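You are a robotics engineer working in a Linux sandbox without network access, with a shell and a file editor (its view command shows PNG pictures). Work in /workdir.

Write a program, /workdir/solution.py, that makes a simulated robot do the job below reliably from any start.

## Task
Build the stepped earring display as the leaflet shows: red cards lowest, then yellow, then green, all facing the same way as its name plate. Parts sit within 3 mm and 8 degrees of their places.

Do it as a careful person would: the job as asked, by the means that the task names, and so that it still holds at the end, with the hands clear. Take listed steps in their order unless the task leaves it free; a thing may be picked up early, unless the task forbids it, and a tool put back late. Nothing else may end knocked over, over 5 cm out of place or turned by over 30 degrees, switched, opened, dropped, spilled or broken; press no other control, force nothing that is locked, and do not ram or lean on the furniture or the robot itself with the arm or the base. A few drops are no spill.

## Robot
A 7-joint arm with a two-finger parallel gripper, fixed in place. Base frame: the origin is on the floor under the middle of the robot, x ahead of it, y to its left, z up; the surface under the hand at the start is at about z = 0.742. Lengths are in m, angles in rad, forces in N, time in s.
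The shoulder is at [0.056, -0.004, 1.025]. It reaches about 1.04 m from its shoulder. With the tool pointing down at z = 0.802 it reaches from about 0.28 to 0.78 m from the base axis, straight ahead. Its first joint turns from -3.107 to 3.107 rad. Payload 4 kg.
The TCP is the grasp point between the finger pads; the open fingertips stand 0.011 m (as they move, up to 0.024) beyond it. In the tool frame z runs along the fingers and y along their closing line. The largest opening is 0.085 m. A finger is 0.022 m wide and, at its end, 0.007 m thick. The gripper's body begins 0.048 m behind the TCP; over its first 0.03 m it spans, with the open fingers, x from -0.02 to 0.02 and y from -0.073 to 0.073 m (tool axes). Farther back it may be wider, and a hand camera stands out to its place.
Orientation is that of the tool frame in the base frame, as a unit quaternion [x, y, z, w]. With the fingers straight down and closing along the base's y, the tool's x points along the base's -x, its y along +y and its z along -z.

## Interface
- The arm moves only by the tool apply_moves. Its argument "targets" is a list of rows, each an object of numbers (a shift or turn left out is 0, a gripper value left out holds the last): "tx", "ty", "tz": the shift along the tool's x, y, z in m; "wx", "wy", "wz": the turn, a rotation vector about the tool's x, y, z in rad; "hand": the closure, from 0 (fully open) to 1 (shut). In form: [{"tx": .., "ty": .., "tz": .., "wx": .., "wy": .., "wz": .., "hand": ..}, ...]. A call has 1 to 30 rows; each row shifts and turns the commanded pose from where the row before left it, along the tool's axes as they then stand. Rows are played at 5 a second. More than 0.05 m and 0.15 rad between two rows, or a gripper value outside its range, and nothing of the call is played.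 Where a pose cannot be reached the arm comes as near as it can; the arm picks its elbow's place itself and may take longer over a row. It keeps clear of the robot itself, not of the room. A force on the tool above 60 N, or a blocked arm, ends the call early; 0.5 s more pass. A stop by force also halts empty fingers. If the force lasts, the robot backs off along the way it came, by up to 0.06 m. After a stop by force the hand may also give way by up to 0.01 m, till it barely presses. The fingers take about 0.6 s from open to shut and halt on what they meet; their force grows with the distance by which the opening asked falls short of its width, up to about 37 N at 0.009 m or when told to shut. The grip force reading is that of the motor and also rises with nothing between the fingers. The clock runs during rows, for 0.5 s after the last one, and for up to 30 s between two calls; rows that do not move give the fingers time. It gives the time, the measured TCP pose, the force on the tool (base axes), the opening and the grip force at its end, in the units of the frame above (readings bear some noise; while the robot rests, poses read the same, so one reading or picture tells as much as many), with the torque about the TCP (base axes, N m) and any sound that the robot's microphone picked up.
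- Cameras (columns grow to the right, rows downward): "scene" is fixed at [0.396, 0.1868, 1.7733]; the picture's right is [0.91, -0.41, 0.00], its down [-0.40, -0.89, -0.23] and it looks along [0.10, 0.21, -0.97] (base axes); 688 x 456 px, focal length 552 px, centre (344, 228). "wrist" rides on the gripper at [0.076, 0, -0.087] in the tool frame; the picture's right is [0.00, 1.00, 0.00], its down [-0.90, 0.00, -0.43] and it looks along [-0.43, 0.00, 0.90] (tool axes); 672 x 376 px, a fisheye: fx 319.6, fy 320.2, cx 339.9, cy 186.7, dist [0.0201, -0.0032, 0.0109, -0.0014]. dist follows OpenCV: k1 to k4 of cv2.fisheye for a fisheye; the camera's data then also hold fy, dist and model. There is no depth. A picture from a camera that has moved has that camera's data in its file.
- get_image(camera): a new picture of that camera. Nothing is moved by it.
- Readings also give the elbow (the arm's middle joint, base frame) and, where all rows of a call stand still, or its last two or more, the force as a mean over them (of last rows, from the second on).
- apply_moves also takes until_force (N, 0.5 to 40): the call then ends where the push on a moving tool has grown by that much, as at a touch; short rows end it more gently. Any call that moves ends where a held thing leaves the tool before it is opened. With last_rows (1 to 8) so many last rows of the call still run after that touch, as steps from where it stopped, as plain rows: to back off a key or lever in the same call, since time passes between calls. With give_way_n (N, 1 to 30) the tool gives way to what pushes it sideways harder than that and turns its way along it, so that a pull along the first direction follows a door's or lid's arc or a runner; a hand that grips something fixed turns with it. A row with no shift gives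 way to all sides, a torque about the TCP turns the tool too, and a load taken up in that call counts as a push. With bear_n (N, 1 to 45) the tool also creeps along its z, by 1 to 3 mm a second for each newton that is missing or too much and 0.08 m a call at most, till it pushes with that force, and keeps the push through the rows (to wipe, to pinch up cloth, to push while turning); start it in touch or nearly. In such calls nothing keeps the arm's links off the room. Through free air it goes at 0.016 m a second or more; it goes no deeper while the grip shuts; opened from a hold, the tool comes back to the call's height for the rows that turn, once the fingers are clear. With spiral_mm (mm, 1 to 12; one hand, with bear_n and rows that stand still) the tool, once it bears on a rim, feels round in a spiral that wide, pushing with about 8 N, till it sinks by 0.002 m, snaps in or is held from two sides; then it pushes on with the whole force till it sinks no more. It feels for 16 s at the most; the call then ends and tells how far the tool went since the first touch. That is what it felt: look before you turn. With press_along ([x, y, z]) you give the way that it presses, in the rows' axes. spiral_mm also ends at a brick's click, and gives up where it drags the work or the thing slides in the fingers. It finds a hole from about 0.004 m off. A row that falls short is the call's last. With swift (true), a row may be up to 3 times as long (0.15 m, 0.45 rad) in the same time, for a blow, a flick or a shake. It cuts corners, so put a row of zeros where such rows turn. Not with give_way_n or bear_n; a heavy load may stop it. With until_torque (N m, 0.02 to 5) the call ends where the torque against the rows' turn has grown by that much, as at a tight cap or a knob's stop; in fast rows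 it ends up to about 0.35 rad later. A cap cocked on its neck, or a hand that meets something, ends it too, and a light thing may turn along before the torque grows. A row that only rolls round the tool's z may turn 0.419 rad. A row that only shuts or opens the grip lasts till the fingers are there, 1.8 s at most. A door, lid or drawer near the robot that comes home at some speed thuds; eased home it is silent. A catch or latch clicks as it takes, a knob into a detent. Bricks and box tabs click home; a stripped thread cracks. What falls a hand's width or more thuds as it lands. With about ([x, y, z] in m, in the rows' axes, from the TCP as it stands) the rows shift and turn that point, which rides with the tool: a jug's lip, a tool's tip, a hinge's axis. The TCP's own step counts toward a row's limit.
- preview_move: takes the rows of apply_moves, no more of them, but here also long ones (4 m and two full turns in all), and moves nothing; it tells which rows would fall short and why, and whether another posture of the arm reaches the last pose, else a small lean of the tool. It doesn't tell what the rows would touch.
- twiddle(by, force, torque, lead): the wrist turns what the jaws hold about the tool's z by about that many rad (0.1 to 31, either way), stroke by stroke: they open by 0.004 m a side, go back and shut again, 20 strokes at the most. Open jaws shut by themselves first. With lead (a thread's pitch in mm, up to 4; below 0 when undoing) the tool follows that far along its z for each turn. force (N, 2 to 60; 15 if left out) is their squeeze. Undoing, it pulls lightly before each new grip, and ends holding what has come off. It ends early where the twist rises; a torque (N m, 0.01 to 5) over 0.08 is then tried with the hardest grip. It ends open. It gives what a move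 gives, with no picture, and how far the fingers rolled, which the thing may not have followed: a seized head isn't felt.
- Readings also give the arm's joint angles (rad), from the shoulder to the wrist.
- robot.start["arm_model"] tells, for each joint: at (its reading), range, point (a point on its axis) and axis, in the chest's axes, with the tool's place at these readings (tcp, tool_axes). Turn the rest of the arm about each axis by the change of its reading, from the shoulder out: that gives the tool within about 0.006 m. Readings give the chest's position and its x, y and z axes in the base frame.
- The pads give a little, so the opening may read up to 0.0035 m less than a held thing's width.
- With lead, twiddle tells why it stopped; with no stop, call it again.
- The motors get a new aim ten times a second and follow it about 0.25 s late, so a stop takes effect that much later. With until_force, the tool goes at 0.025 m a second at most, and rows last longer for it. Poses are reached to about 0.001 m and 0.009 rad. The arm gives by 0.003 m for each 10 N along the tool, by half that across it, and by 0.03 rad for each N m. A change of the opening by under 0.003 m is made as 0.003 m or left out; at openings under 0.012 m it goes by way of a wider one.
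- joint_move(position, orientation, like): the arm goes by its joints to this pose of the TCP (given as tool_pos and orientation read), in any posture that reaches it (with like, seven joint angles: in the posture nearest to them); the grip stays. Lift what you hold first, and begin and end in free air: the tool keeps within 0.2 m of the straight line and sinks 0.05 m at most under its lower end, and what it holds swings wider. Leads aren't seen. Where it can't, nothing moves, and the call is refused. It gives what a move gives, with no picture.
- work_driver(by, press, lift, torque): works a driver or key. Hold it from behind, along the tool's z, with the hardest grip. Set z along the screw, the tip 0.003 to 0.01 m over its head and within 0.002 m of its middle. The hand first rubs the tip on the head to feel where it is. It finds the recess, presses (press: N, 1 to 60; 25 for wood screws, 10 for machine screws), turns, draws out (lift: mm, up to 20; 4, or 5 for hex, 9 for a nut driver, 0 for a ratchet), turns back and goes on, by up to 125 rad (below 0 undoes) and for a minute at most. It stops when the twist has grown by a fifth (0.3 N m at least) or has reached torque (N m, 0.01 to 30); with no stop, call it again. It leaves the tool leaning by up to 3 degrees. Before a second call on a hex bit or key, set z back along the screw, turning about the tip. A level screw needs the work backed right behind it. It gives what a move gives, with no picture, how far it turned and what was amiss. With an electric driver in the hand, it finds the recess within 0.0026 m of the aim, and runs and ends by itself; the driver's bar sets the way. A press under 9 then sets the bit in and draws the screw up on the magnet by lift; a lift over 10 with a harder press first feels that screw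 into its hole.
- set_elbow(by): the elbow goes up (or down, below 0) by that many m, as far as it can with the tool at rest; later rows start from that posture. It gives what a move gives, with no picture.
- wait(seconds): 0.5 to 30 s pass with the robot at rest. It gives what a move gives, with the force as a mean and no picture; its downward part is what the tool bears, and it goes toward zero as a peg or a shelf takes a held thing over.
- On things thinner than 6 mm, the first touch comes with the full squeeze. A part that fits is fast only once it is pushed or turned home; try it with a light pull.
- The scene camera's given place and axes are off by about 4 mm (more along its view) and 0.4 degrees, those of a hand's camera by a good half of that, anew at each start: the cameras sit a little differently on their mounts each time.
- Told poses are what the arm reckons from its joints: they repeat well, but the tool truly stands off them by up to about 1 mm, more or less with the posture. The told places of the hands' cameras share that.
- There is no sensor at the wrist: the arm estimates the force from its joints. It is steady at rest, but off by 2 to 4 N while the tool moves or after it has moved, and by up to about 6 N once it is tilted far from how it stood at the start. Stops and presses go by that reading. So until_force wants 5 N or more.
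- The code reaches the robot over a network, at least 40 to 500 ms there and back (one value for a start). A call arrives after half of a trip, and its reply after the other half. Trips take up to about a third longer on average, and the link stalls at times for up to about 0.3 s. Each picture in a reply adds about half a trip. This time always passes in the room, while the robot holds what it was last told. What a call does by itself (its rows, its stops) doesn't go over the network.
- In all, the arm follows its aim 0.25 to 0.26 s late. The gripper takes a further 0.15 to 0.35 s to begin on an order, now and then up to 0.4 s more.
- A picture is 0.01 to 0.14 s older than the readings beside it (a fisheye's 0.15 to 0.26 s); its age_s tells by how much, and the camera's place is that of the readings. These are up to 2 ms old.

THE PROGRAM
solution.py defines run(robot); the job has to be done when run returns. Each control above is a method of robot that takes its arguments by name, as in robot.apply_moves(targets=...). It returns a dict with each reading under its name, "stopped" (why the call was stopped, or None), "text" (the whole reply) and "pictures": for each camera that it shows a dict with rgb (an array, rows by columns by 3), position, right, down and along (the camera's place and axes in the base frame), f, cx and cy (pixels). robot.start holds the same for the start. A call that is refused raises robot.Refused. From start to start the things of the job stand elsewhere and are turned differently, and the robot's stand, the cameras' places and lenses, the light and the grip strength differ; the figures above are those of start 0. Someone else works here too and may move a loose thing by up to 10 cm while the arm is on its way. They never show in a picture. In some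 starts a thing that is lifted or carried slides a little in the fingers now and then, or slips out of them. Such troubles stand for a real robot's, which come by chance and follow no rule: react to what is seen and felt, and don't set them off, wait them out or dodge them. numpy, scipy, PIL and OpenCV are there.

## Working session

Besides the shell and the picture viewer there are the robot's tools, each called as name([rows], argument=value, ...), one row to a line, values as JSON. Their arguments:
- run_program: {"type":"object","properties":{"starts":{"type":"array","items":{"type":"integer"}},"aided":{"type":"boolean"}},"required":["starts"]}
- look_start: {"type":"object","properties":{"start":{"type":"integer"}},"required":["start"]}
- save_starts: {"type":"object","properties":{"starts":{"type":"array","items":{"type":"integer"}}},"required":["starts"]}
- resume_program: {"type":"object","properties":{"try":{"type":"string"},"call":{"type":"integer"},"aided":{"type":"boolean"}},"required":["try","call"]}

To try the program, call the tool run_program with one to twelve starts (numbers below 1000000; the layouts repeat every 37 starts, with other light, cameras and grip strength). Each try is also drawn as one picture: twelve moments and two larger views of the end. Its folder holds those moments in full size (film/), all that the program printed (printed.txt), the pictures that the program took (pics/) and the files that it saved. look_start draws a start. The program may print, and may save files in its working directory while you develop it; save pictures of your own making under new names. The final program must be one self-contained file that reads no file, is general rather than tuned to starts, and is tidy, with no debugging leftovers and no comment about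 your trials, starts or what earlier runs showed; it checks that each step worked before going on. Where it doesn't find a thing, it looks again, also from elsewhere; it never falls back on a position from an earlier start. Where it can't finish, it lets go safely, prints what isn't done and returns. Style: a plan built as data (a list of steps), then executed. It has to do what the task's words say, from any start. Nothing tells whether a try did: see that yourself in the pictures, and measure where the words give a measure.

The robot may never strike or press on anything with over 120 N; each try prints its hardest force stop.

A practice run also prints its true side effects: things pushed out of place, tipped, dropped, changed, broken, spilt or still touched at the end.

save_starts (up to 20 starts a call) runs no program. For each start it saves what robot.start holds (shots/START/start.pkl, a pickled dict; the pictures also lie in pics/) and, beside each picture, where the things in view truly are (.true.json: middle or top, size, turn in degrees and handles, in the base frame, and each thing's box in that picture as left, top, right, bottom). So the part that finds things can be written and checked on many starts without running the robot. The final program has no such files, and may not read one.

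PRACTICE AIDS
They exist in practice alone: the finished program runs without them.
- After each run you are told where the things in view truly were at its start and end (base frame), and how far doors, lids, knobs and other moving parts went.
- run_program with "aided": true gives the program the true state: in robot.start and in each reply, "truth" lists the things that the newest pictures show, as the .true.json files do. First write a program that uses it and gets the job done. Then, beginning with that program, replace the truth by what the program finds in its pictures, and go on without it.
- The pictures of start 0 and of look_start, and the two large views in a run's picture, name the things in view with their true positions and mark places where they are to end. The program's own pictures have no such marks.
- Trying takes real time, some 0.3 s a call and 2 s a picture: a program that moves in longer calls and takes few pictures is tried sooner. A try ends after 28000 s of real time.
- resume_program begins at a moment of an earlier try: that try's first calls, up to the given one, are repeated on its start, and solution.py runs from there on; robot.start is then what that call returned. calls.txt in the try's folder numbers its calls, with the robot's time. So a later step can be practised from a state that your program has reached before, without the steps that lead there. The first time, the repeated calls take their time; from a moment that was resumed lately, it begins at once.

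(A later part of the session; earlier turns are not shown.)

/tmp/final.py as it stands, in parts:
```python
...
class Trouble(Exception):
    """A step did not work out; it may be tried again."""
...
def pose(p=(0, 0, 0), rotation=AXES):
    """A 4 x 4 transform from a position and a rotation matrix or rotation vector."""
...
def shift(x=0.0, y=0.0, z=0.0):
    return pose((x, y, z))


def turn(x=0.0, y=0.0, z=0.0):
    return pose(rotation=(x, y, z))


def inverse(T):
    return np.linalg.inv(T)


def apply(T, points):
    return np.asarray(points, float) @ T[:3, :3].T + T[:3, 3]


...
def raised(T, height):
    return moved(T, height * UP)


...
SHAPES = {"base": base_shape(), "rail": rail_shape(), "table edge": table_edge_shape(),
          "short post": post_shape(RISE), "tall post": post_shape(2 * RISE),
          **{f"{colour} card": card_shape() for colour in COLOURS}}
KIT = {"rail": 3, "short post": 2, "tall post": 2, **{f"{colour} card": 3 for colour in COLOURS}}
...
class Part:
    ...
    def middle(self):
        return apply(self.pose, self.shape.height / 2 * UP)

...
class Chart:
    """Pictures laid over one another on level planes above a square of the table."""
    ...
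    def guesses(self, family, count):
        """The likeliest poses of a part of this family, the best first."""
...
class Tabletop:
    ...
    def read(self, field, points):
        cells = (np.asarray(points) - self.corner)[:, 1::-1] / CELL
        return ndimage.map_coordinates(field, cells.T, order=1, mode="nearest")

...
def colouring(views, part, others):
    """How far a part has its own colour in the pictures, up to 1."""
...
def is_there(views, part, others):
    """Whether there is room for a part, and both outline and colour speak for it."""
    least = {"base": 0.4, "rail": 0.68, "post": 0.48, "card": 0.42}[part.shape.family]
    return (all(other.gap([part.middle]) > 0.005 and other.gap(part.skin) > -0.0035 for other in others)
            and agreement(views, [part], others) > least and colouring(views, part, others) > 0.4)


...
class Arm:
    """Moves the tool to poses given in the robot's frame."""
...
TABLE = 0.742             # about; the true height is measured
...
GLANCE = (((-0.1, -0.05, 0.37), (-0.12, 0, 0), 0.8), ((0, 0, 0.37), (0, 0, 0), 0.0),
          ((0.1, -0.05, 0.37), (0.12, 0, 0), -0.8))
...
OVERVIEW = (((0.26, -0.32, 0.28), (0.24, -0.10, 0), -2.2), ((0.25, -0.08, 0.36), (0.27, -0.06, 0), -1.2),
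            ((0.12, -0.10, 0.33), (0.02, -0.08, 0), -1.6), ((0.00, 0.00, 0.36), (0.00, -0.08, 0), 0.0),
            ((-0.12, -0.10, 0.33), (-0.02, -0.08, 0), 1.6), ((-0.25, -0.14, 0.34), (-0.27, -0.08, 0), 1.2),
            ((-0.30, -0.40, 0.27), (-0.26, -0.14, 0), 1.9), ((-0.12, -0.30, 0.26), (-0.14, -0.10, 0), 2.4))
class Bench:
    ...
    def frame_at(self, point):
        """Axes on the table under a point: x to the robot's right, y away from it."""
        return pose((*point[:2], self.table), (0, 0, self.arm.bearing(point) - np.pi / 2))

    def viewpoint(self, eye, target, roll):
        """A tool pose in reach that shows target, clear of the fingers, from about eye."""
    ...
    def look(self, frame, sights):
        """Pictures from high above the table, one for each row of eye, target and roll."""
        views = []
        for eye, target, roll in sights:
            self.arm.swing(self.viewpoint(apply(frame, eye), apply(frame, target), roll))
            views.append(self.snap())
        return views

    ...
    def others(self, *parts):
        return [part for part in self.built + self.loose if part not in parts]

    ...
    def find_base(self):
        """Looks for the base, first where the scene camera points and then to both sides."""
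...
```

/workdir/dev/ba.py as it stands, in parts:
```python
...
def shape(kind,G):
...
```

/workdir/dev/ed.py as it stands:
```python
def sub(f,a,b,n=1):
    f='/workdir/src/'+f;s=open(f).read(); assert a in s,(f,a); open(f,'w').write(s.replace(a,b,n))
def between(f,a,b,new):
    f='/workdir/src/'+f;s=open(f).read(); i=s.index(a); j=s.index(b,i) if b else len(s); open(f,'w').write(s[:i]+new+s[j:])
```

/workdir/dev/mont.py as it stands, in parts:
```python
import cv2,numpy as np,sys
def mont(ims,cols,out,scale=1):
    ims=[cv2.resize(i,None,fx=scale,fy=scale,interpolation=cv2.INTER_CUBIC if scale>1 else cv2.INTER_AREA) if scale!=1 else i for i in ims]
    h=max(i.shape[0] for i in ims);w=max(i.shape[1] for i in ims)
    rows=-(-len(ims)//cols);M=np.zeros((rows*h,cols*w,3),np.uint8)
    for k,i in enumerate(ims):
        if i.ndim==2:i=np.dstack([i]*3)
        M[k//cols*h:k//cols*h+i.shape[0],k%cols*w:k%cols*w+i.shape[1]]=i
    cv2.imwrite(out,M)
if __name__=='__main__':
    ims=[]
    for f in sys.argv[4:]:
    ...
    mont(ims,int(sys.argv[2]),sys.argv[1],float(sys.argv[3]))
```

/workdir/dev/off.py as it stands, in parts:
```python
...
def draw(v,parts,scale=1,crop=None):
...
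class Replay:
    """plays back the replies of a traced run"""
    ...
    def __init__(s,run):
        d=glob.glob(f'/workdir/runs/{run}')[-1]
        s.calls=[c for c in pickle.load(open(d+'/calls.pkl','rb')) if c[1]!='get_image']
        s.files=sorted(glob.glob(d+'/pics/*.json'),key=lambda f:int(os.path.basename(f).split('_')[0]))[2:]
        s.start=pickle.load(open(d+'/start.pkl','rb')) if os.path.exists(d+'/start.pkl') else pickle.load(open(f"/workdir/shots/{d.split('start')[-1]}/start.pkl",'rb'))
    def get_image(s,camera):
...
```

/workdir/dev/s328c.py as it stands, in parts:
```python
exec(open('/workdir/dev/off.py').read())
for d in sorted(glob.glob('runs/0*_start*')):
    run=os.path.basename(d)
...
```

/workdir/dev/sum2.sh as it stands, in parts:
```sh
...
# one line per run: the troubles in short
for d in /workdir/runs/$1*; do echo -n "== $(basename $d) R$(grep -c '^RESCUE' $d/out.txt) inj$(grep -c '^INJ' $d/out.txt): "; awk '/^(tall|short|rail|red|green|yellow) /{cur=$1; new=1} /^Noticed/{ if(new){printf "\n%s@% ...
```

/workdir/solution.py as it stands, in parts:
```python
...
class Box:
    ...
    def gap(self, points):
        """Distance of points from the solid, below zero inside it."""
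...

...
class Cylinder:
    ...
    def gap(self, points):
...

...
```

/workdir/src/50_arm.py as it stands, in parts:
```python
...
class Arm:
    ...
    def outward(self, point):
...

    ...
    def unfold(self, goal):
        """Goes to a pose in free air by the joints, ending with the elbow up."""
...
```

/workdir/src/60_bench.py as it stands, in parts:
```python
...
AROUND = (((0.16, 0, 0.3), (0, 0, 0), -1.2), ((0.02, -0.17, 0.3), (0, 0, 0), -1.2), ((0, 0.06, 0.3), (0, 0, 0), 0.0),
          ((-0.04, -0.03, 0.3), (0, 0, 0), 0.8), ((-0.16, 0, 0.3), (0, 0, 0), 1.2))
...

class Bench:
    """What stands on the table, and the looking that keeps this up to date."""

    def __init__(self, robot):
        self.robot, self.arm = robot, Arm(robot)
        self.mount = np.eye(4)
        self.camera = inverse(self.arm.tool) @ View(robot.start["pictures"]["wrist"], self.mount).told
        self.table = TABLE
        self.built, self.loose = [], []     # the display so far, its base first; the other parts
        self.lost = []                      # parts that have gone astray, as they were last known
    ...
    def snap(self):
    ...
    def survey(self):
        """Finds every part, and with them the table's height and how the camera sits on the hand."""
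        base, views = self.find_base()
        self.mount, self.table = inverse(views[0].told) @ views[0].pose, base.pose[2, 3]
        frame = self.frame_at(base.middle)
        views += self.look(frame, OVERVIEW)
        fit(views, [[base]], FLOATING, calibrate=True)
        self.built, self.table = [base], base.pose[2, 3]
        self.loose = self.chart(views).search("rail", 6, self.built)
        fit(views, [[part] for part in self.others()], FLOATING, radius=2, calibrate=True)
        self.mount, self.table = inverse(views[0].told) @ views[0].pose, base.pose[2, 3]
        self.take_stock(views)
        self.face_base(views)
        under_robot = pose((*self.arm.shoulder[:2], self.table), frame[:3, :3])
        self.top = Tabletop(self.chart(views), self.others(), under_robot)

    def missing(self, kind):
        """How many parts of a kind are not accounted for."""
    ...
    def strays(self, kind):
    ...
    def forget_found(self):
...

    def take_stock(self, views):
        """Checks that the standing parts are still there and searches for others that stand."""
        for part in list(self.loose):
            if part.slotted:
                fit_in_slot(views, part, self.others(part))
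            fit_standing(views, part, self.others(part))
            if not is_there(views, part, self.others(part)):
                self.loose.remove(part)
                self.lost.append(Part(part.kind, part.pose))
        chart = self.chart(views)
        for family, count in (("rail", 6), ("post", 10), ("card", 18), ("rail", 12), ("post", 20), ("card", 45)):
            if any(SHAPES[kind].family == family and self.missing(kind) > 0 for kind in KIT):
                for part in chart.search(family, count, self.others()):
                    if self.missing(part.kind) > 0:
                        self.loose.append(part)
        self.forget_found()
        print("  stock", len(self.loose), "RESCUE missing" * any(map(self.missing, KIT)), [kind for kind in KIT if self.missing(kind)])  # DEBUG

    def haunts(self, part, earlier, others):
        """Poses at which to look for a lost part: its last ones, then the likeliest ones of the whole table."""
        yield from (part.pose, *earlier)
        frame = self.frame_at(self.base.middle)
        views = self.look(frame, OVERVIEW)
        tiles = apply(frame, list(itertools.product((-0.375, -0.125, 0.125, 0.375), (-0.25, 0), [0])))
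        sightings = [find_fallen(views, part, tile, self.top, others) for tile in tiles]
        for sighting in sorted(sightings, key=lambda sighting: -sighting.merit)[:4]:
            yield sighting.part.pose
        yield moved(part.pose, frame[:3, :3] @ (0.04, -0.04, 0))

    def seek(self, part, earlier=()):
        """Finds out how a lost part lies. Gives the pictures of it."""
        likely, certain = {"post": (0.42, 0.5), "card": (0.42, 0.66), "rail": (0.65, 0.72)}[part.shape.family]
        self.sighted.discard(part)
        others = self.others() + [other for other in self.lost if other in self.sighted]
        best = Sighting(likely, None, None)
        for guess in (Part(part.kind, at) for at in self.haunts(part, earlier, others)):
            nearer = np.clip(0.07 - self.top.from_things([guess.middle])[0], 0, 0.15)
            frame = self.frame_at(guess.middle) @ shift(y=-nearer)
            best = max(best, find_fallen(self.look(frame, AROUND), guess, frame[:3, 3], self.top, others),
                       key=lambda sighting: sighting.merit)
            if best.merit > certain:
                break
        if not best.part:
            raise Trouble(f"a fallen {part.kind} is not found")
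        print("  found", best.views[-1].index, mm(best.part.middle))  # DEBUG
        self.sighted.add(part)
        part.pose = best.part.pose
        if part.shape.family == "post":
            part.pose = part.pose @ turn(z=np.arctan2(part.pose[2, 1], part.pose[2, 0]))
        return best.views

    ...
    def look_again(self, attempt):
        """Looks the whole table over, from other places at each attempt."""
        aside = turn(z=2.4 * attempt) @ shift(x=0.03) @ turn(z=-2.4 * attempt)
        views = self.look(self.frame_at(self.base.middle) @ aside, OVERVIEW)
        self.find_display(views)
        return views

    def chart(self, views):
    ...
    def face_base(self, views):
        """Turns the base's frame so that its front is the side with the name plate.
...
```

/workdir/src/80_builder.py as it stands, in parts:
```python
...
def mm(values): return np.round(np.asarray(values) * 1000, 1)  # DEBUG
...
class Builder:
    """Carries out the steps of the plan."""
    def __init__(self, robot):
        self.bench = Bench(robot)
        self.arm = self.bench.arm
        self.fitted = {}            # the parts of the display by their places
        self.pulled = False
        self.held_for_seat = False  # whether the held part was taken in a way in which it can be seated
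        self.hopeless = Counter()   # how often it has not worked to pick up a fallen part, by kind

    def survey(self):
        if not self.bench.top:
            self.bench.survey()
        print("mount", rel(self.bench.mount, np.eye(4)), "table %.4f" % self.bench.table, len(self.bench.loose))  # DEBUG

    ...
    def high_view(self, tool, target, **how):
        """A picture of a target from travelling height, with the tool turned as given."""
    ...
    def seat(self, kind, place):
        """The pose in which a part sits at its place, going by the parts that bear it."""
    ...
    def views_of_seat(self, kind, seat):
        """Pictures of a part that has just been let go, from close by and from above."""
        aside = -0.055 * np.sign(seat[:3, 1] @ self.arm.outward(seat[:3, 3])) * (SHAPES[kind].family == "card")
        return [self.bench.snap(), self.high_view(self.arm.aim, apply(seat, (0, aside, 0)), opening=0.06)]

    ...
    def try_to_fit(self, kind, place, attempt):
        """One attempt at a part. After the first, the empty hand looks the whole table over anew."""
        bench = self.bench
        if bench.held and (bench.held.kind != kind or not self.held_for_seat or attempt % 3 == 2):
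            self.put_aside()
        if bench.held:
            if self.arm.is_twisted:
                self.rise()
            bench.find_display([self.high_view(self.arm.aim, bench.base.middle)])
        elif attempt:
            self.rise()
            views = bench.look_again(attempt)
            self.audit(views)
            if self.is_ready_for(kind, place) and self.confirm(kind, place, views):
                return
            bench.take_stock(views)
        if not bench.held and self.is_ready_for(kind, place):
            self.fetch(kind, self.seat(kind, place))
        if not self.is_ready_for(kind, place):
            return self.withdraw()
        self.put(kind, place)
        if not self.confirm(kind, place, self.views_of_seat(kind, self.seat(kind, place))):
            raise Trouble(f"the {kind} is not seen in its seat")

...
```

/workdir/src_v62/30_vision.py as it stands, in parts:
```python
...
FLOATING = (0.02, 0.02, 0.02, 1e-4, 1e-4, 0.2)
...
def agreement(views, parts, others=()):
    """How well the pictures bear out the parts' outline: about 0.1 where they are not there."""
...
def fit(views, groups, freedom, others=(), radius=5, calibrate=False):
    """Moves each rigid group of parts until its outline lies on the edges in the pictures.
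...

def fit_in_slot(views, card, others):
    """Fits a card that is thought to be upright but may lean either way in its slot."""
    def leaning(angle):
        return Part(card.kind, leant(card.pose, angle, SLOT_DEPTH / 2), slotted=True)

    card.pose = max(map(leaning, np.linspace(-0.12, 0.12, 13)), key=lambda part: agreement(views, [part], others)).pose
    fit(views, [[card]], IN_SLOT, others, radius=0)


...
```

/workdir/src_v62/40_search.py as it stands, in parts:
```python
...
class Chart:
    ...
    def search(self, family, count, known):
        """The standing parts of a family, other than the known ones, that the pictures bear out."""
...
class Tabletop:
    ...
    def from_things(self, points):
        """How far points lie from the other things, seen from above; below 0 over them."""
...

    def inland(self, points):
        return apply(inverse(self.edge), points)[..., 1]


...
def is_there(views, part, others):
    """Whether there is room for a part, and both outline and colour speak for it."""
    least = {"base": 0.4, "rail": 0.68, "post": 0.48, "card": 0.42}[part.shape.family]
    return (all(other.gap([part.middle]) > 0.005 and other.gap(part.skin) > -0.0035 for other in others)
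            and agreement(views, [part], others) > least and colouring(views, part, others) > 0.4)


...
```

```bash
cd /workdir; cp -r src src_v63; cat > /tmp/e.py <<'E'
exec(open('dev/ed.py').read())
f='60_bench'
between(f,'''    def find_base(self):''','''        frame = self.frame_at(base.middle)
        views += self.look(frame, OVERVIEW)
''','''    def find_base(self, attempt):
        """Looks for the base, first where the scene camera points and then to both sides."""
        scene = self.robot.start["pictures"]["scene"]
        eye, along = np.array(scene["position"]), np.array(scene["along"])
        ahead = 0.55 * self.arm.outward(eye + along * (TABLE - eye[2]) / along[2])
        frames = [self.frame_at(self.arm.shoulder + apply(turn(z=swing), ahead)) for swing in (0, -0.7, 0.7, -1.4)]
        self.arm.unfold(self.viewpoint(*apply(frames[0], GLANCE[0][:2]), GLANCE[0][2]))
        for frame in frames:
            views = self.look(frame @ aside(attempt), GLANCE)
            for guess in Chart(views, frame[:3, 3], 0.4).guesses("base", 2):
                base = fit_base(views, guess)
                if is_there(views, base, []):
                    return base, views
                for view in views:
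                    view.pose = view.told
        raise Trouble("the base is not found")

    def survey(self, attempt):
        """Finds every part, and with them the table's height and how the camera sits on the hand."""
        self.mount, self.table, self.lost = np.eye(4), TABLE, []
        base, views = self.find_base(attempt)
        self.mount, self.table = inverse(views[0].told) @ views[0].pose, base.pose[2, 3]
''')
E
cat dev/ed.py; sed -n 1,200p src/50_arm.py
```

```text
def sub(f,a,b,n=1):
    f='/workdir/src/'+f;s=open(f).read(); assert a in s,(f,a); open(f,'w').write(s.replace(a,b,n))
def between(f,a,b,new):
    f='/workdir/src/'+f;s=open(f).read(); i=s.index(a); j=s.index(b,i) if b else len(s); open(f,'w').write(s[:i]+new+s[j:])
# ---------------------------------------------------------------- the arm

def tool_pose(point, camera_side, lean=(0, 0, 0)):
    """Fingers down with the camera toward the heading camera_side, then turned by lean."""
    return moved(pose(point, (0, 0, camera_side)) @ turn(x=np.pi), spin=lean)


class Arm:
    """Moves the tool to poses given in the robot's frame."""

    def __init__(self, robot):
        self.robot, self.reading = robot, robot.start
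        self.aim = self.tool
        model = robot.start["arm_model"]
        joints = np.array(model["point"])
        self.shoulder = np.array([*joints[0, :2], joints[1, 2]]) + robot.start["chest position"]
        self.upper, self.fore, self.hand = np.linalg.norm(np.diff([*joints[1::2], model["tcp"]], axis=0), axis=1)
        self.span = self.upper + self.fore - 0.004

    @property
    def tool(self):
        return pose(self.reading["tool_pos"], Rotation.from_quat(self.reading["orientation"]).as_matrix())

    @property
    def opening(self):
        return self.reading["opening"]

    @property
    def is_twisted(self):
        """Whether the elbow has swung aside or the wrist has flipped over."""
        joints = self.reading["joint angles"]
        return abs(joints[2]) > 0.9 or joints[5] < 0

    def bearing(self, point):
        return float(np.arctan2(point[1] - self.shoulder[1], point[0] - self.shoulder[0]))

    def outward(self, point):
        return unit((point - self.shoulder) * [1, 1, 0])

    def roll(self, T):
        """How far the hand is turned about itself from having its camera on the side away from the robot."""
        return wrap(np.arctan2(T[1, 0] + T[0, 1], T[0, 0] - T[1, 1]) - self.bearing(T[:3, 3]))

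    def wrist(self, T):
        """The wrist's centre as seen from the shoulder."""
        return T[:3, 3] - self.hand * T[:3, 2] - self.shoulder

    def posture(self, T):
        """The joint angles for a tool pose with the elbow up, or None where it is out of reach."""
        wrist = self.wrist(T)
        length = np.linalg.norm(wrist)
        if not 0.26 < length <= self.span:
            return None
        side = unit(np.cross(UP, wrist))
        lift = np.arccos((self.upper ** 2 + length ** 2 - self.fore ** 2) / (2 * self.upper * length))
        upper = np.cos(lift) * unit(wrist) + np.sin(lift) * np.cross(unit(wrist), side)
        fore = unit(wrist - self.upper * upper)
        hinge = unit(np.cross(fore, T[:3, 2]))
        twist = np.arctan2(np.cross(hinge, side) @ fore, hinge @ side)
        rest = self.roll(T) - twist
        return np.array([np.arctan2(wrist[1], wrist[0]), np.arctan2(np.cross(UP, upper) @ side, upper[2]), 0,
                         np.arccos(upper @ fore), twist, np.arccos(fore @ T[:3, 2]),
                         rest + wrap(np.arctan2(hinge @ T[:3, 0], -hinge @ T[:3, 1]) - rest)])

    def strain(self, T):
        """0 for an easy pose, more near the arm's limits, infinite beyond them."""
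        q = self.posture(T)
        if q is None or q[1] < 0.2 or abs(q[4]) > 2.2 or not 0.25 < q[5] < 2.0 or abs(q[6]) > 2.8:
            return np.inf
        excess = np.array([0.5 - q[3], abs(q[4]) - 1.7, 0.6 - q[5], q[5] - 1.65, abs(q[6]) - 2.3])
        return np.maximum(excess, 0) @ (4, 2, 4, 10, 2)

    def within_reach(self, T):
        """The pose, shifted toward or away from the robot where the arm would be stretched or folded."""
        wrist = self.wrist(T)
        elbow = self.upper * np.array([np.sin(0.22), np.cos(0.22)])
        nearest = elbow[0] + np.sqrt(max(self.fore ** 2 - (elbow[1] - wrist[2]) ** 2, 0.03))
        farthest = np.sqrt(max((self.span - 0.0005) ** 2 - wrist[2] ** 2, 0.2))
        radius = np.hypot(*wrist[:2])
        return moved(T, (np.clip(radius, nearest, farthest) - radius) * unit(wrist * [1, 1, 0]))

    def arc(self, start, goal):
        """Poses from start to goal round the robot, rolling the way that the wrist allows."""
        def polar(T):
            bearing = self.bearing(T[:3, 3])
            lean = unit(np.cross(-UP, T[:3, 2])) * np.arccos(np.clip(-T[2, 2], -1, 1))
            radius = np.hypot(*(T[:2, 3] - self.shoulder[:2]))
            return np.array([bearing, radius, T[2, 3], self.roll(T), *apply(turn(z=-bearing), lean)])

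        a, b = polar(start), polar(goal)
        count = int(max(distance(start, goal) / 0.03, np.abs(b - a).max() / 0.11)) + 1
        path = []
        for bearing, radius, z, roll, *lean in np.linspace(a, b, count + 1)[1:]:
            around = pose((*self.shoulder[:2], 0), (0, 0, bearing))
            path.append(around @ tool_pose((radius, 0, z), roll, lean))
        return path

    def call(self, control, **arguments):
        try:
            self.reading = control(**arguments)
        except self.robot.Refused as refusal:
            raise FellShort(f"a move was refused ({refusal})") from refusal

    def play(self, rows, **options):
        """One call of apply_moves. Tells whether it was stopped."""
        self.call(self.robot.apply_moves, targets=rows, **options)
        if self.reading["stopped"]:
            self.aim = self.tool
            if "left the tool" in self.reading["stopped"]:
                raise Dropped("the part has slipped out of the fingers")
        return bool(self.reading["stopped"])

    def follow(self, path, step=0.04, rest=0, opening=None, touch=None):
        """Plays a list of poses. Tells whether it ended at a touch."""
        rows, at = [], self.aim
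        for goal in path:
            by, spin = difference(goal, at)
            count = int(max(np.linalg.norm(by) / step, np.linalg.norm(spin) / 0.145)) + 1
            for _ in range(count):
                values = np.concatenate([by @ at[:3, :3], spin @ at[:3, :3]]) / count
                rows.append(dict(zip(("tx", "ty", "tz", "wx", "wy", "wz"), map(float, values))))
                at = moved(at, by / count, spin / count)
        rows += [{"tx": 0.0} for _ in range(rest)]
        if opening is not None:
            rows[0]["hand"] = float(np.clip(1 - opening / WIDEST, 0, 1))
        options = {} if touch is None else {"until_force": touch}
        for first in range(0, len(rows), 30):
            if self.play(rows[first:first + 30], **options):
                if touch is None:
                    raise Trouble(f"the arm was stopped ({self.reading['stopped']})")
                return True
        miss, twist = difference(self.tool, at)
        if np.linalg.norm(miss) > 0.012 or np.linalg.norm(twist) > 0.05:
            self.aim = self.tool
            raise FellShort("the arm fell short of its goal")
        self.aim = moved(at, miss / 2, twist * (np.linalg.norm(twist) > 0.012))
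        return False

    def go(self, goal, **how):
        return self.follow([goal], **how)

    def swing(self, goal):
        self.follow([self.within_reach(T) for T in self.arc(self.aim, goal)], rest=2)

    def shift_by(self, by, **how):
        return self.go(moved(self.aim, by), **how)

    def set_opening(self, opening):
        self.follow([], rest=3, opening=opening)

    def feel_in(self, direction):
        """Bears on a rim and feels round in a spiral until the held part sinks in."""
        self.play([{"tx": 0.0}] * 3, bear_n=8, spiral_mm=4, press_along=(direction @ self.tool[:3, :3]).tolist())
        print("  SPIRAL", self.reading["stopped"], self.reading.get("the tool went since the first touch"))  # DEBUG
        self.aim = self.tool

    def unfold(self, goal):
        """Goes to a pose in free air by the joints, ending with the elbow up."""
        self.call(self.robot.joint_move, position=goal[:3, 3].tolist(), like=self.posture(goal).tolist(),
                  orientation=Rotation.from_matrix(goal[:3, :3]).as_quat().tolist())
        self.aim = self.tool
```

```bash
cd /workdir; sed -i "s/f='60_bench'/f='60_bench.py'/" /tmp/e.py; cat >> /tmp/e.py <<'E'
sub(f,'''        self.take_stock(views)
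        self.face_base(views)
''','''        self.take_stock(views)
        if len(self.loose) < 0.75 * sum(KIT.values()) or not is_there(views, base, []):
            raise Trouble("too few of the parts are recognised")
        self.face_base(views)
''')
sub(f,'''        aside = turn(z=2.4 * attempt) @ shift(x=0.03) @ turn(z=-2.4 * attempt)
        views = self.look(self.frame_at(self.base.middle) @ aside, OVERVIEW)
''','''        views = self.look(self.frame_at(self.base.middle) @ aside(attempt), OVERVIEW)
''')
sub(f,'''        views += self.look(frame, OVERVIEW)
        fit(views, [[base]], FLOATING, calibrate=True)''','''        views += self.look(frame @ aside(attempt), OVERVIEW)
        fit(views, [[base]], FLOATING, calibrate=True)''')
sub(f,'''class Bench:
''','''def aside(attempt):
    """A small shift of the camera's places, another for each attempt after the first."""
    return turn(z=2.4 * attempt) @ shift(x=0.03 * (attempt > 0)) @ turn(z=-2.4 * attempt)


class Bench:
''')
sub('30_vision.py','''def fit_in_slot(''','''def fit_base(views, guess):
    """The base, fitted together with the camera's seat, on a table whose height is not yet known."""
    def fitted(height):
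        base = Part("base", raised(guess, height))
        for view in views:
            view.pose = view.told
        fit(views, [[base]], FLOATING, radius=8, calibrate=True)
        return base

    return fitted(max(np.linspace(-0.018, 0.018, 7), key=lambda height: agreement(views, [fitted(height)])))


def fit_in_slot(''')
sub('40_search.py','{"base": 0.4,','{"base": 0.5,')
f='80_builder.py'
sub(f,'''            self.bench.survey()
''','''            self.bench.survey(next(self.surveys))
''')
sub(f,'''        self.fitted = {}  ''','''        self.surveys = itertools.count()
        self.fitted = {}  ''')
sub(f,'''        aside = -0.055 * np.sign(seat[:3, 1] @ self.arm.outward(seat[:3, 3])) * (SHAPES[kind].family == "card")
        return [self.bench.snap(), self.high_view(self.arm.aim, apply(seat, (0, aside, 0)), opening=0.06)]''','''        nearer = -0.055 * np.sign(seat[:3, 1] @ self.arm.outward(seat[:3, 3])) * (SHAPES[kind].family == "card")
        return [self.bench.snap(), self.high_view(self.arm.aim, apply(seat, (0, nearer, 0)), opening=0.06)]''')
E
python3 /tmp/e.py; grep -n "aside" src/*.py | grep -v '"""' | head -20
cat > dev/sall.py <<'E'
exec(open('/workdir/dev/off.py').read())
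import io,contextlib
for d in sorted(glob.glob('runs/0*_start*'))[int(sys.argv[1])::2]:
    run=os.path.basename(d)
    if run[:3] not in('043','046','050','062','063') or not os.path.exists(d+'/calls.pkl') or not os.path.exists(d+'/start.pkl'): continue
    t=time.time();R=Replay(run);B=Builder(R);b=B.bench;A=[]
    _i=is_there
    def is_there(views,part,others):
        if part.kind=='base': A.append(round(agreement(views,[part]),2))
        return _i(views,part,others)
    o=io.StringIO()
    try:
        with contextlib.redirect_stdout(o): B.survey()
    except Exception as e: print('EXC',repr(e))
    is_there=_i
    old=[l for l in open(d+'/out.txt') if l.startswith('mount')][0].split('table')[1].strip()
    print(run[-3:],A,o.getvalue().strip().split('\n')[-1],'|',old,'%.0fs'%(time.time()-t),flush=True)
E
(OMP_NUM_THREADS=1 python3 dev/sall.py 0 > /tmp/a0.txt 2>&1 & OMP_NUM_THREADS=1 python3 dev/sall.py 1 > /tmp/a1.txt 2>&1; wait); cat /tmp/a0.txt /tmp/a1.txt
```

```text
src/60_bench.py:20:def aside(attempt):
src/60_bench.py:88:            views = self.look(frame @ aside(attempt), GLANCE)
src/60_bench.py:103:        views += self.look(frame @ aside(attempt), OVERVIEW)
src/60_bench.py:198:        views = self.look(self.frame_at(self.base.middle) @ aside(attempt), OVERVIEW)
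src/70_grasp.py:63:    for side, aside, pitch in itertools.product((-1, 1), (0, 0.004, -0.004), np.linspace(-0.5, 0.5, 5)):
src/70_grasp.py:64:        hold = shift(y=aside, z=length / 2) @ turn(y=np.pi / 2) @ tool_pose((0, 0, 0), side * np.pi / 2) @ turn(y=pitch)
src/70_grasp.py:65:        yield hold @ shift(z=0.008 - 0.011 * abs(pitch) - fingertip(length)), 3.2 + abs(pitch) + 100 * abs(aside)
src/75_slide.py:114:    for lean, aside, roll in itertools.product(
src/75_slide.py:117:        band = points[np.abs(points[:, 1] - aside) < 0.011]
src/75_slide.py:123:            by = (rear[:, 0].min() - tips[:, 0].max() - 0.003, aside, rear[:, 2].max() - tips[:, 2].min())
src/75_slide.py:124:            cost = np.abs(lean).sum() + 30 * abs(aside)
src/80_builder.py:14:# The tries at seating a part: how far aside it is aimed along the seat's x and y, whether it is
src/80_builder.py:587:            self.put_aside()
src/80_builder.py:711:    def put_aside(self):
src/80_builder.py:724:            self.put_aside()
Still running in the background as job /tmp/bash_jobs.1000/21bc7f63f450 (pid 28718).
```

```bash
cd /workdir; sed -i 's/def aside(attempt)/def sidestep(attempt)/; s/@ aside(attempt)/@ sidestep(attempt)/' src/60_bench.py; sleep 120; cat /tmp/a0.txt /tmp/a1.txt | sed 's/mount \[.*\] table/table/'
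```

```text
116 [0.69, 0.68] table 0.7428 16 | 0.7428 16 29s
118 [0.74, 0.72] table 0.7412 16 | 0.7412 16 25s
124 [0.79, 0.72] table 0.7315 16 | 0.7315 16 25s
135 [0.78, 0.76] table 0.7445 16 | 0.7445 16 25s
138 [0.7, 0.68] table 0.7353 16 | 0.7353 16 24s
140 [0.74, 0.7] table 0.7372 16 | 0.7372 16 23s
153 [0.62, 0.61] table 0.7354 16 | 0.7354 16 24s
155 [0.71, 0.64] table 0.7427 16 | 0.7427 16 26s
EXC FellShort('the arm fell short of its goal')
166 [0.69]  | 0.7300 16 3s
171 [0.73, 0.66] table 0.7298 16 | 0.7298 16 25s
174 [0.75, 0.71] table 0.7416 16 | 0.7416 16 22s
190 [0.64, 0.64] table 0.7334 16 | 0.7333 16 25s
192 [0.72, 0.67] table 0.7476 16 | 0.7476 16 24s
202 [0.81, 0.75] table 0.7437 16 | 0.7437 16 25s
EXC FellShort('the arm fell short of its goal')
209 [0.75]  | 0.7300 16 4s
214 [0.72, 0.69] table 0.7401 16 | 0.7401 16 24s
220 [0.73, 0.7] table 0.7301 16 | 0.7301 16 24s
263 [0.74, 0.75] table 0.7399 16 | 0.7399 16 24s
269 [0.74, 0.72] table 0.7379 16 | 0.7379 16 25s
275 [0.72, 0.7] table 0.7428 16 | 0.7428 16 25s
281 [0.78, 0.76] table 0.7304 16 | 0.7304 16 25s
287 [0.74, 0.72] table 0.7362 16 | 0.7362 16 24s
EXC FellShort('the arm fell short of its goal')
293 [0.67]  | 0.7306 16 3s
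301 [0.71, 0.68] table 0.7308 16 | 0.7308 16 25s
307 [0.75, 0.73] table 0.7477 16 | 0.7477 16 24s
313 [0.72, 0.67] table 0.7366 16 | 0.7366 16 26s
319 [0.68, 0.65] table 0.7422 16 | 0.7422 16 25s
325 [0.76, 0.71] table 0.7286 16 | 0.7286 16 25s
331 [0.73, 0.71] table 0.7446 16 | 0.7446 16 23s
EXC FellShort('the arm fell short of its goal')
114 [0.67]  | 0.7315 16 3s
117 [0.75, 0.71] table 0.7410 16 | 0.7410 16 30s
119 [0.69, 0.63] table 0.7388 16 | 0.7388 16 25s
128 [0.73, 0.7] table 0.7404 16 | 0.7404 16 26s
137 [0.74, 0.7] table 0.7301 16 | 0.7301 16 27s
139 [0.78, 0.77] table 0.7332 16 | 0.7332 16 24s
151 [0.65, 0.62] table 0.7430 16 | 0.7430 16 24s
154 [0.67, 0.65] table 0.7365 16 | 0.7365 16 24s
156 [0.7, 0.65] table 0.7400 16 | 0.7400 16 27s
165 [0.68, 0.64] table 0.7397 16 | 0.7397 16 24s
170 [0.8, 0.77] table 0.7431 16 | 0.7431 16 22s
EXC FellShort('the arm fell short of its goal')
172 [0.78]  | 0.7346 16 3s
188 [0.7, 0.67] table 0.7399 16 | 0.7399 16 26s
191 [0.73, 0.69] table 0.7430 16 | 0.7430 16 26s
198 [0.63, 0.62] table 0.7476 16 | 0.7476 16 25s
EXC FellShort('the arm fell short of its goal')
207 [0.76]  | 0.7295 16 3s
212 [0.69, 0.65] table 0.7396 16 | 0.7396 16 24s
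217 [0.73, 0.69] table 0.7421 16 | 0.7421 16 24s
260 [0.74, 0.71] table 0.7295 16 | 0.7295 16 24s
266 [0.7, 0.64] table 0.7382 16 | 0.7382 16 24s
272 [0.71, 0.67] table 0.7311 16 | 0.7311 16 23s
278 [0.71, 0.67] table 0.7402 16 | 0.7402 16 25s
284 [0.73, 0.66] table 0.7365 16 | 0.7365 16 24s
290 [0.76, 0.75] table 0.7370 16 | 0.7370 16 24s
298 [0.7, 0.68] table 0.7394 16 | 0.7394 16 26s
304 [0.72, 0.7] table 0.7312 16 | 0.7313 16 25s
310 [0.68, 0.64] table 0.7396 16 | 0.7396 16 24s
316 [0.69, 0.7] table 0.7476 16 | 0.7476 16 23s
322 [0.72, 0.71] table 0.7333 16 | 0.7333 16 24s
EXC FellShort('the arm fell short of its goal')
328 [0.66]  | 0.6999 0 3s
```

```bash
cd /workdir; cat > dev/sall2.py <<'E'
exec(open('/workdir/dev/off.py').read())
Arm.swing=lambda s,g:None;Arm.unfold=lambda s,g:None
for n in sys.argv[1:]:
    run=os.path.basename(sorted(d for d in glob.glob('runs/0*_start'+n) if os.path.basename(d)[:3] in('043','046','050','062','063'))[0])
    print(run);Builder(Replay(run)).survey()
E
(OMP_NUM_THREADS=1 python3 dev/sall2.py 328 166 209 293 > /tmp/a0.txt 2>&1 & OMP_NUM_THREADS=1 python3 dev/sall2.py 114 172 207 > /tmp/a1.txt 2>&1; wait); cat /tmp/a0.txt /tmp/a1.txt; ./build.sh; cat build.sh final.sh; cat dev/sum2.sh
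```

```text
063_start328
  stock 14 RESCUE missing ['red card', 'yellow card']
plate 2.05067777633667 2.05067777633667
mount [ 1.3 -1.6 -4.6  0.9  0.7  3.3] table 0.7315 14
046_start166
  stock 16  []
plate 2.163933277130127 2.163933277130127
mount [-0.4  1.4 -0.4  6.5  1.5 -1.5] table 0.7300 16
050_start209
  stock 16  []
plate 2.188513994216919 2.188513994216919
mount [ 3.  -2.8  0.9  0.9  2.9 -2.4] table 0.7299 16
062_start293
  stock 15 RESCUE missing ['tall post']
plate 2.09572434425354 2.09572434425354
mount [ 2.6  0.2 -1.2 -2.7 -1.8  1.3] table 0.7306 15
043_start114
  stock 16  []
plate 2.3325376510620117 2.3325376510620117
mount [ 0.8  0.4 -2.4  2.9 -2.1  0.7] table 0.7316 16
046_start172
  stock 16  []
plate 2.1085026264190674 2.1085026264190674
mount [ 0.7 -0.8 -3.7 -3.8 -4.  -4.2] table 0.7346 16
050_start207
  stock 16  []
plate 1.0539679527282715 0.8293649554252625
mount [ 3.1  0.1 -2.7  0.3  0.1 -1. ] table 0.7295 16
#!/bin/sh
cd /workdir && cat src/*.py dev/trace.py > solution.py && python -c "import solution" && rm -rf __pycache__
#!/bin/bash
cd /workdir && cat src/*.py | grep -v '# DEBUG' > ${1:-solution.py}
#!/bin/bash
# one line per run: the troubles in short
for d in /workdir/runs/$1*; do echo -n "== $(basename $d) R$(grep -c '^RESCUE' $d/out.txt) inj$(grep -c '^INJ' $d/out.txt): "; awk '/^(tall|short|rail|red|green|yellow) /{cur=$1; new=1} /^Noticed/{ if(new){printf "\n%s@%d", cur, NR; new=0}; printf "\n%s", substr($0,10)} /^Not done|^The display|Error/{printf "\n%s", substr($0,1,100)}' $d/out.txt | sed -E 's/the (part|[a-z ]+) has slipped out.*/DROP/; s/the fingers cannot get at.*/noslide/; s/.*cannot be picked up.*/nopick/; s/a fallen.*not found.*/notfound/; s/the fingers have missed.*/missed/; s/the fingers have met.*/met/; s/every attempt has failed.*/FAIL/;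 s/.*not where it was.*/moved/; s/.*does not go into.*/noseat/; s/.*not seen in its seat.*/unseen/; /is missing/d; /^$/d' | cut -c1-70 | uniq -c | awk '{n=$1;$1="";printf "%s%s;", $0, (n>1?"x"n:"")}'; echo; done
```

```bash
cd /workdir; cat > dev/sall3.py <<'E'
exec(open('/workdir/dev/off.py').read())
Arm.swing=lambda s,g:None;Arm.unfold=lambda s,g:None
_i=is_there;seen=set();fam=sys.argv[2]
def is_there(views,part,others):
    r=_i(views,part,others)
    if part.shape.family==fam:
        a=agreement(views,[part],others);k=(part.kind,tuple(np.round(part.middle[:2],2)),r)
        if a>0.2 and k not in seen: seen.add(k);print(part.kind,part.middle*1e3,'%.2f %.2f'%(a,colouring(views,part,others)),r)
    globals()['V']=views
    return r
B=Builder(Replay(sys.argv[1]));B.survey()
mont([draw(v,B.bench.others()) for v in V[int(sys.argv[3]):][:6]],3,'pics/m%s.png'%sys.argv[4])
E
(OMP_NUM_THREADS=1 python3 dev/sall3.py 062_start293 post 2 1 > /tmp/a0.txt 2>&1 & OMP_NUM_THREADS=1 python3 dev/sall3.py 063_start328 card 5 2 > /tmp/a1.txt 2>&1; wait); cat /tmp/a0.txt /tmp/a1.txt
```

```text
tall post [633.04  44.06 761.35] 0.60 0.87 True
short post [604.59   6.57 746.48] 0.59 0.87 True
short post [809.85  18.59 746.23] 0.49 0.72 True
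tall post [897.62 164.33 760.72] 0.48 0.68 False
short post [897.99 164.56 746.25] 0.31 0.70 False
short post [407.98 342.37 745.75] 0.22 0.42 False
  stock 15 RESCUE missing ['tall post']
plate 2.09572434425354 2.09572434425354
mount [ 2.6  0.2 -1.2 -2.7 -1.8  1.3] table 0.7306 15
yellow card [254.62 494.01 767.1 ] 0.71 0.78 True
red card [205.68 552.65 766.43] 0.65 0.91 True
red card [113.04 475.55 766.55] 0.58 0.00 False
red card [-87.08 191.31 766.47] 0.57 0.00 False
green card [252.18 590.84 767.24] 0.57 0.91 True
green card [160.99 512.46 767.67] 0.55 0.85 True
red card [301.15 532.36 767.6 ] 0.54 0.91 True
yellow card [299.46 629.14 767.11] 0.52 0.65 True
green card [208.83 455.58 767.19] 0.50 0.80 True
red card [124.16 810.72 766.49] 0.45 0.00 False
red card [ 840.43 -124.58  766.55] 0.44 0.00 False
red card [130.32 792.97 766.47] 0.39 0.00 False
red card [163.27 417.45 767.2 ] 0.37 0.00 False
red card [-98.97 215.84 766.56] 0.32 0.00 False
red card [409.56 881.66 766.17] 0.39 0.00 False
red card [815.89 -95.68 768.98] 0.26 0.00 False
red card [771.76  -6.95 766.51] 0.24 0.06 False
yellow card [503.56 611.62 766.22] 0.23 0.04 False
red card [167.74 681.   766.75] 0.23 0.00 False
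red card [255.27 767.18 766.72] 0.22 0.00 False
red card [-39.13 198.6  766.5 ] 0.21 0.00 False
  stock 14 RESCUE missing ['red card', 'yellow card']
plate 2.05067777633667 2.05067777633667
mount [ 1.3 -1.6 -4.6  0.9  0.7  3.3] table 0.7315 14
```

```bash
cd /workdir; cat > /tmp/e.py <<'E'
exec(open('dev/ed.py').read())
f='60_bench.py'
sub(f,'''                for part in chart.search(family, count, self.others()):
                    if self.missing(part.kind) > 0:
                        self.loose.append(part)
        self.forget_found()
''','''                self.search(chart, family, count)
''')
sub(f,'''    def take_stock(self, views):''','''    def search(self, chart, family, count):
        """Adds the missing parts of a family that stand at its likeliest spots on a chart."""
        for part in chart.search(family, count, self.others()):
            if self.missing(part.kind) > 0:
                self.loose.append(part)
        self.forget_found()

    def take_stock(self, views):''')
sub(f,'''    def haunts(self''','''    def frame_near(self, point):
        """Axes from which to look at a point, drawn back from the other things, which may be tall."""
        return self.frame_at(point) @ shift(y=-np.clip(0.07 - self.top.from_things([point])[0], 0, 0.15))

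    def look_closer(self, views, kind):
        """Where a part has not been seen at all, searches the likeliest spots for it from close by."""
        def is_unseen():
            return self.missing(kind) > len(self.strays(kind))

        family = SHAPES[kind].family
        points = [guess[:3, 3] for guess in self.chart(views).guesses(family, 20)] if is_unseen() else []
        points = [point for point in points if self.top.is_open_at(point)
                  and all(np.hypot(*(part.middle - point)[:2]) > 0.02 for part in self.others())]
        for point in points[:3]:
            if is_unseen():
                self.search(Chart(self.look(self.frame_near(point), AROUND), point, 0.15), family, 12)
                print("  CLOSER", mm(point), self.missing(kind))  # DEBUG

    def haunts(self''')
sub(f,'''            nearer = np.clip(0.07 - self.top.from_things([guess.middle])[0], 0, 0.15)
            frame = self.frame_at(guess.middle) @ shift(y=-nearer)
''','''            frame = self.frame_near(guess.middle)
''')
sub('40_search.py','''    def inland(self, points):''','''    def is_open_at(self, point):
        """Whether a point is on the table and under none of the other things."""
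        return self.read(np.float32(self.top & ~self.things), [point])[0] > 0.5

    def inland(self, points):''')
sub('80_builder.py','''            bench.take_stock(views)
        if not bench.held and''','''            bench.take_stock(views)
            bench.look_closer(views, kind)
        if not bench.held and''')
E
python3 /tmp/e.py; grep -n "take_stock\|forget_found" src/*.py; cat dev/mkrand.sh; cat dev/trace.py
```

```text
src/60_bench.py:109:        self.take_stock(views)
src/60_bench.py:123:    def forget_found(self):
src/60_bench.py:137:        self.forget_found()
src/60_bench.py:139:    def take_stock(self, views):
src/80_builder.py:531:        bench.forget_found()
src/80_builder.py:598:            bench.take_stock(views)
#!/bin/sh
cd /workdir && (cat src/*.py dev/inject.py; echo "$1"; cat dev/rand.py dev/trace.py) > solution.py && python -c "import solution" && rm -rf __pycache__

import pickle as _pickle, sys as _sys, time as _time, traceback as _tb
_LOG=[]
np.set_printoptions(precision=2,suppress=True,linewidth=200)
def _dump(parts): return [(p.kind,p.pose.copy(),p.slotted) for p in parts]
_snap=Bench.snap
def _snap2(self):
    v=_snap(self)
    tag='/'.join(f.name for f in _tb.extract_stack()[-5:-1] if f.name[0] not in '<_')
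    v.index=len(_LOG)
    _LOG.append(dict(tag=tag,tool=v.tool,opening=v.opening,mount=self.mount.copy(),held=self.held and (self.held.kind,self.held.pose.copy()),built=_dump(self.built),loose=_dump(self.loose),t=self.arm.reading['t'],eye=v.told[:3,3].copy(),table=self.table,lost=_dump(self.lost),vacant=list(self.vacant)))
    if self.top and not hasattr(self,'_saved'): self._saved=1;_pickle.dump({k:(np.float32(x) if k in('grid','fields') else x) for k,x in self.top.__dict__.items()},open('top.pkl','wb'))
    return v
Bench.snap=_snap2
_ff=find_fallen
def find_fallen(views,lost,near,top,others):
    _LOG[-1]['seek']=([v.index for v in views],lost.kind,lost.pose.copy(),near.copy());out=_ff(views,lost,near,top,others);_LOG[-1]['found']=out.part.pose if out.merit>.42 else None
    return out
_run=run
class _Spy:
    def __init__(s,r): s.r=r;s.start=r.start;s.Refused=r.Refused;s.n=0;s.f=open('moves.txt','w');s.log=[]
    def __getattr__(s,name):
        def call(**k):
            s.n+=1
            out=getattr(s.r,name)(**k)
            if 'tool_pos' in out:
                s.log.append((s.n,name,k,{a:b for a,b in out.items() if a!='pictures'}))
                print(s.n,name,len(k.get('targets',())),'t',out['t'],np.array(out['tool_pos'])*1000,'q',np.array(out['joint angles']),'F',out['ft_force'],'op',out['opening'],out['stopped'] or '',file=s.f,flush=True)
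            elif 'truth' in out: s.log.append((s.n,name,k,{'truth':out['truth']}))
            return out
        return call
def run(robot):
    t0=_time.process_time()
    spy=_Spy(robot);_pickle.dump(robot.start,open('start.pkl','wb'));_out=_sys.stdout;_sys.stdout=open('out.txt','w',buffering=1)
    try: _run(spy)
    except Exception: print(''.join(_tb.format_exc().splitlines(True)[-7:]),spy.log[-1][3].get('text'))
    finally:
        _pickle.dump(spy.log,open('calls.pkl','wb'))
        _pickle.dump(_LOG,open('log.pkl','wb'))
        _sys.stdout=_out
        print('cpu %.0f pics %d'%(_time.process_time()-t0,len(_LOG)))
```

```bash
cd /workdir; cat > /tmp/e.py <<'E'
exec(open('dev/ed.py').read())
sub('60_bench.py','''all(np.hypot(*(part.middle - point)[:2]) > 0.02 for part in self.others())''','''all(part.gap([[*point[:2], part.middle[2]]]) > 0.01 for part in self.others())''')
E
python3 /tmp/e.py; cat > dev/blind.py <<'E'

_HID={}
_is=is_there
def is_there(views,part,others):
    r=_is(views,part,others)
    if r and len(views)>=8 and part.kind in('tall post','rail','yellow card'):
        at=_HID.setdefault(part.kind,part.middle)
        if np.linalg.norm(at-part.middle)<0.02: return False
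    if r and len(views)>=8 and 'tall post' in _HID and np.hypot(*(_HID['tall post']-part.middle)[:2])<0.02: return False
    return r
E
cat src/*.py dev/blind.py dev/trace.py > solution.py && python -c "import solution" && rm -rf __pycache__; df -h /workdir | tail -1
```

```text
/dev/vda        252G   13G   69G  16% /
```

run_program(starts=[328,293])

```text
start 328: the program ran to its end; ended at 1182 s after 560 calls; force stops 0; side effects: none; picture: runs/064_start328/film.png
truly, at the start (base frame, m): display base middle [0.447, 0.406, 0.747], turned -59.0 degrees; short post middle [0.594, 0.235, 0.754], turned 127.0 degrees; short post middle [0.563, 0.176, 0.754], turned 30.0 degrees; tall post middle [0.635, 0.331, 0.769], turned 59.0 degrees; tall post middle [0.499, 0.15, 0.769], turned 5.0 degrees; card rail middle [0.283, 0.223, 0.74], turned -57.0 degrees; card rail middle [0.304, 0.299, 0.74], turned -47.0 degrees; card rail middle [0.35, 0.318, 0.74], turned -50.0 degrees; red earring card middle [0.206, 0.553, 0.767], turned -50.0 degrees; red earring card middle [0.162, 0.417, 0.767], turned -50.0 degrees; red earring card middle [0.301, 0.532, 0.767], turned -50.0 degrees; yellow earring card middle [0.114, 0.476, 0.767], turned -50.0 degrees; yellow earring card middle [0.254, 0.494, 0.767], turned -50.0 degrees; yellow earring card middle [0.298, 0.629, 0.767], turned -50.0 degrees; green earring card middle [0.16, 0.514, 0.767], turned -50.0 degrees; green earring card middle [0.252, 0.591, 0.767], turned -50.0 degrees
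truly, at the end (base frame, m): display base middle [0.447, 0.405, 0.747], turned -59.0 degrees; short post middle [0.393, 0.494, 0.77], turned 128.0 degrees; short post middle [0.502, 0.315, 0.77], turned 32.0 degrees; tall post middle [0.44, 0.523, 0.785], turned -179.0 degrees; tall post middle [0.549, 0.343, 0.785], turned -178.0 degrees; card rail middle [0.495, 0.434, 0.816], turned 121.0 degrees; card rail middle [0.401, 0.376, 0.756], turned 121.0 degrees; card rail middle [0.448, 0.404, 0.786], turned -59.0 degrees; red earring card middle [0.401, 0.376, 0.783], turned -59.0 degrees; red earring card middle [0.369, 0.429, 0.783], turned -59.0 degrees; red earring card middle [0.434, 0.322, 0.783], turned -59.0 degrees; yellow earring card middle [0.481, 0.351, 0.813], turned -59.0 degrees; yellow earring card middle [0.448, 0.404, 0.813], turned -59.0 degrees; yellow earring card middle [0.416, 0.457, 0.813], turned -59.0 degrees; green earring card middle [0.495, 0.434, 0.843], turned -59.0 degrees; green earring card middle [0.526, 0.38, 0.843], turned -59.0 degrees
cpu 305 pics 205

start 293: the program ran to its end; ended at 2133 s after 909 calls; force stops 0; side effects: none; picture: runs/064_start293/film.png
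truly, at the start (base frame, m): display base middle [0.694, 0.268, 0.748], turned -58.0 degrees; short post middle [0.605, 0.008, 0.755], turned 178.0 degrees; short post middle [0.81, 0.021, 0.755], turned 82.0 degrees; tall post middle [0.634, 0.046, 0.77], turned 116.0 degrees; tall post middle [0.898, 0.166, 0.77], turned -138.0 degrees; card rail middle [0.465, 0.169, 0.741], turned -62.0 degrees; card rail middle [0.531, 0.2, 0.741], turned -57.0 degrees; card rail middle [0.563, 0.257, 0.741], turned -61.0 degrees; red earring card middle [0.464, 0.495, 0.768], turned -59.0 degrees; red earring card middle [0.401, 0.367, 0.768], turned -59.0 degrees; red earring card middle [0.555, 0.461, 0.768], turned -59.0 degrees; yellow earring card middle [0.362, 0.432, 0.768], turned -59.0 degrees; yellow earring card middle [0.504, 0.43, 0.768], turned -59.0 degrees; yellow earring card middle [0.567, 0.557, 0.768], turned -59.0 degrees; green earring card middle [0.413, 0.463, 0.768], turned -59.0 degrees; green earring card middle [0.516, 0.526, 0.768], turned -59.0 degrees
truly, at the end (base frame, m): display base middle [0.662, 0.245, 0.748], turned -58.0 degrees; short post middle [0.607, 0.334, 0.771], turned -120.0 degrees; short post middle [0.719, 0.156, 0.771], turned 99.0 degrees; tall post middle [0.765, 0.186, 0.786], turned 64.0 degrees; tall post middle [0.653, 0.363, 0.786], turned -166.0 degrees; card rail middle [0.709, 0.274, 0.817], turned 122.0 degrees; card rail middle [0.662, 0.245, 0.787], turned 122.0 degrees; card rail middle [0.616, 0.215, 0.757], turned -58.0 degrees; red earring card middle [0.583, 0.268, 0.784], turned -58.0 degrees; red earring card middle [0.616, 0.216, 0.784], turned -58.0 degrees; red earring card middle [0.649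, 0.163, 0.784], turned -58.0 degrees; yellow earring card middle [0.694, 0.192, 0.814], turned -58.0 degrees; yellow earring card middle [0.63, 0.298, 0.814], turned -58.0 degrees; yellow earring card middle [0.662, 0.245, 0.814], turned -58.0 degrees; green earring card middle [0.709, 0.274, 0.844], turned -58.0 degrees; green earring card middle [0.741, 0.221, 0.844], turned -58.0 degrees
cpu 488 pics 315
```

```bash
cd /workdir; dev/sum2.sh 064; grep -n "CLOSER\|^mount\|stock" runs/064*/out.txt | cut -c10-
```

```text
== 064_start293 R11 inj0:  rail@107; moved; green@156; unseen; yellow@249; DROP; The display is built.;
== 064_start328 R3 inj0:  The display is built.;
start293/out.txt:1:  stock 13 RESCUE missing ['rail', 'tall post', 'yellow card']
start293/out.txt:3:mount [ 2.5 -0.1 -1.1 -3.  -1.5  1.1] table 0.7304 13
start293/out.txt:110:  stock 9 RESCUE missing ['yellow card']
start293/out.txt:159:  stock 7 RESCUE missing ['yellow card', 'green card']
start293/out.txt:252:  stock 3 RESCUE missing ['yellow card']
start328/out.txt:1:  stock 13 RESCUE missing ['rail', 'tall post', 'yellow card']
start328/out.txt:3:mount [ 1.  -1.8 -4.5  0.5  1.2  3.2] table 0.7315 13
```

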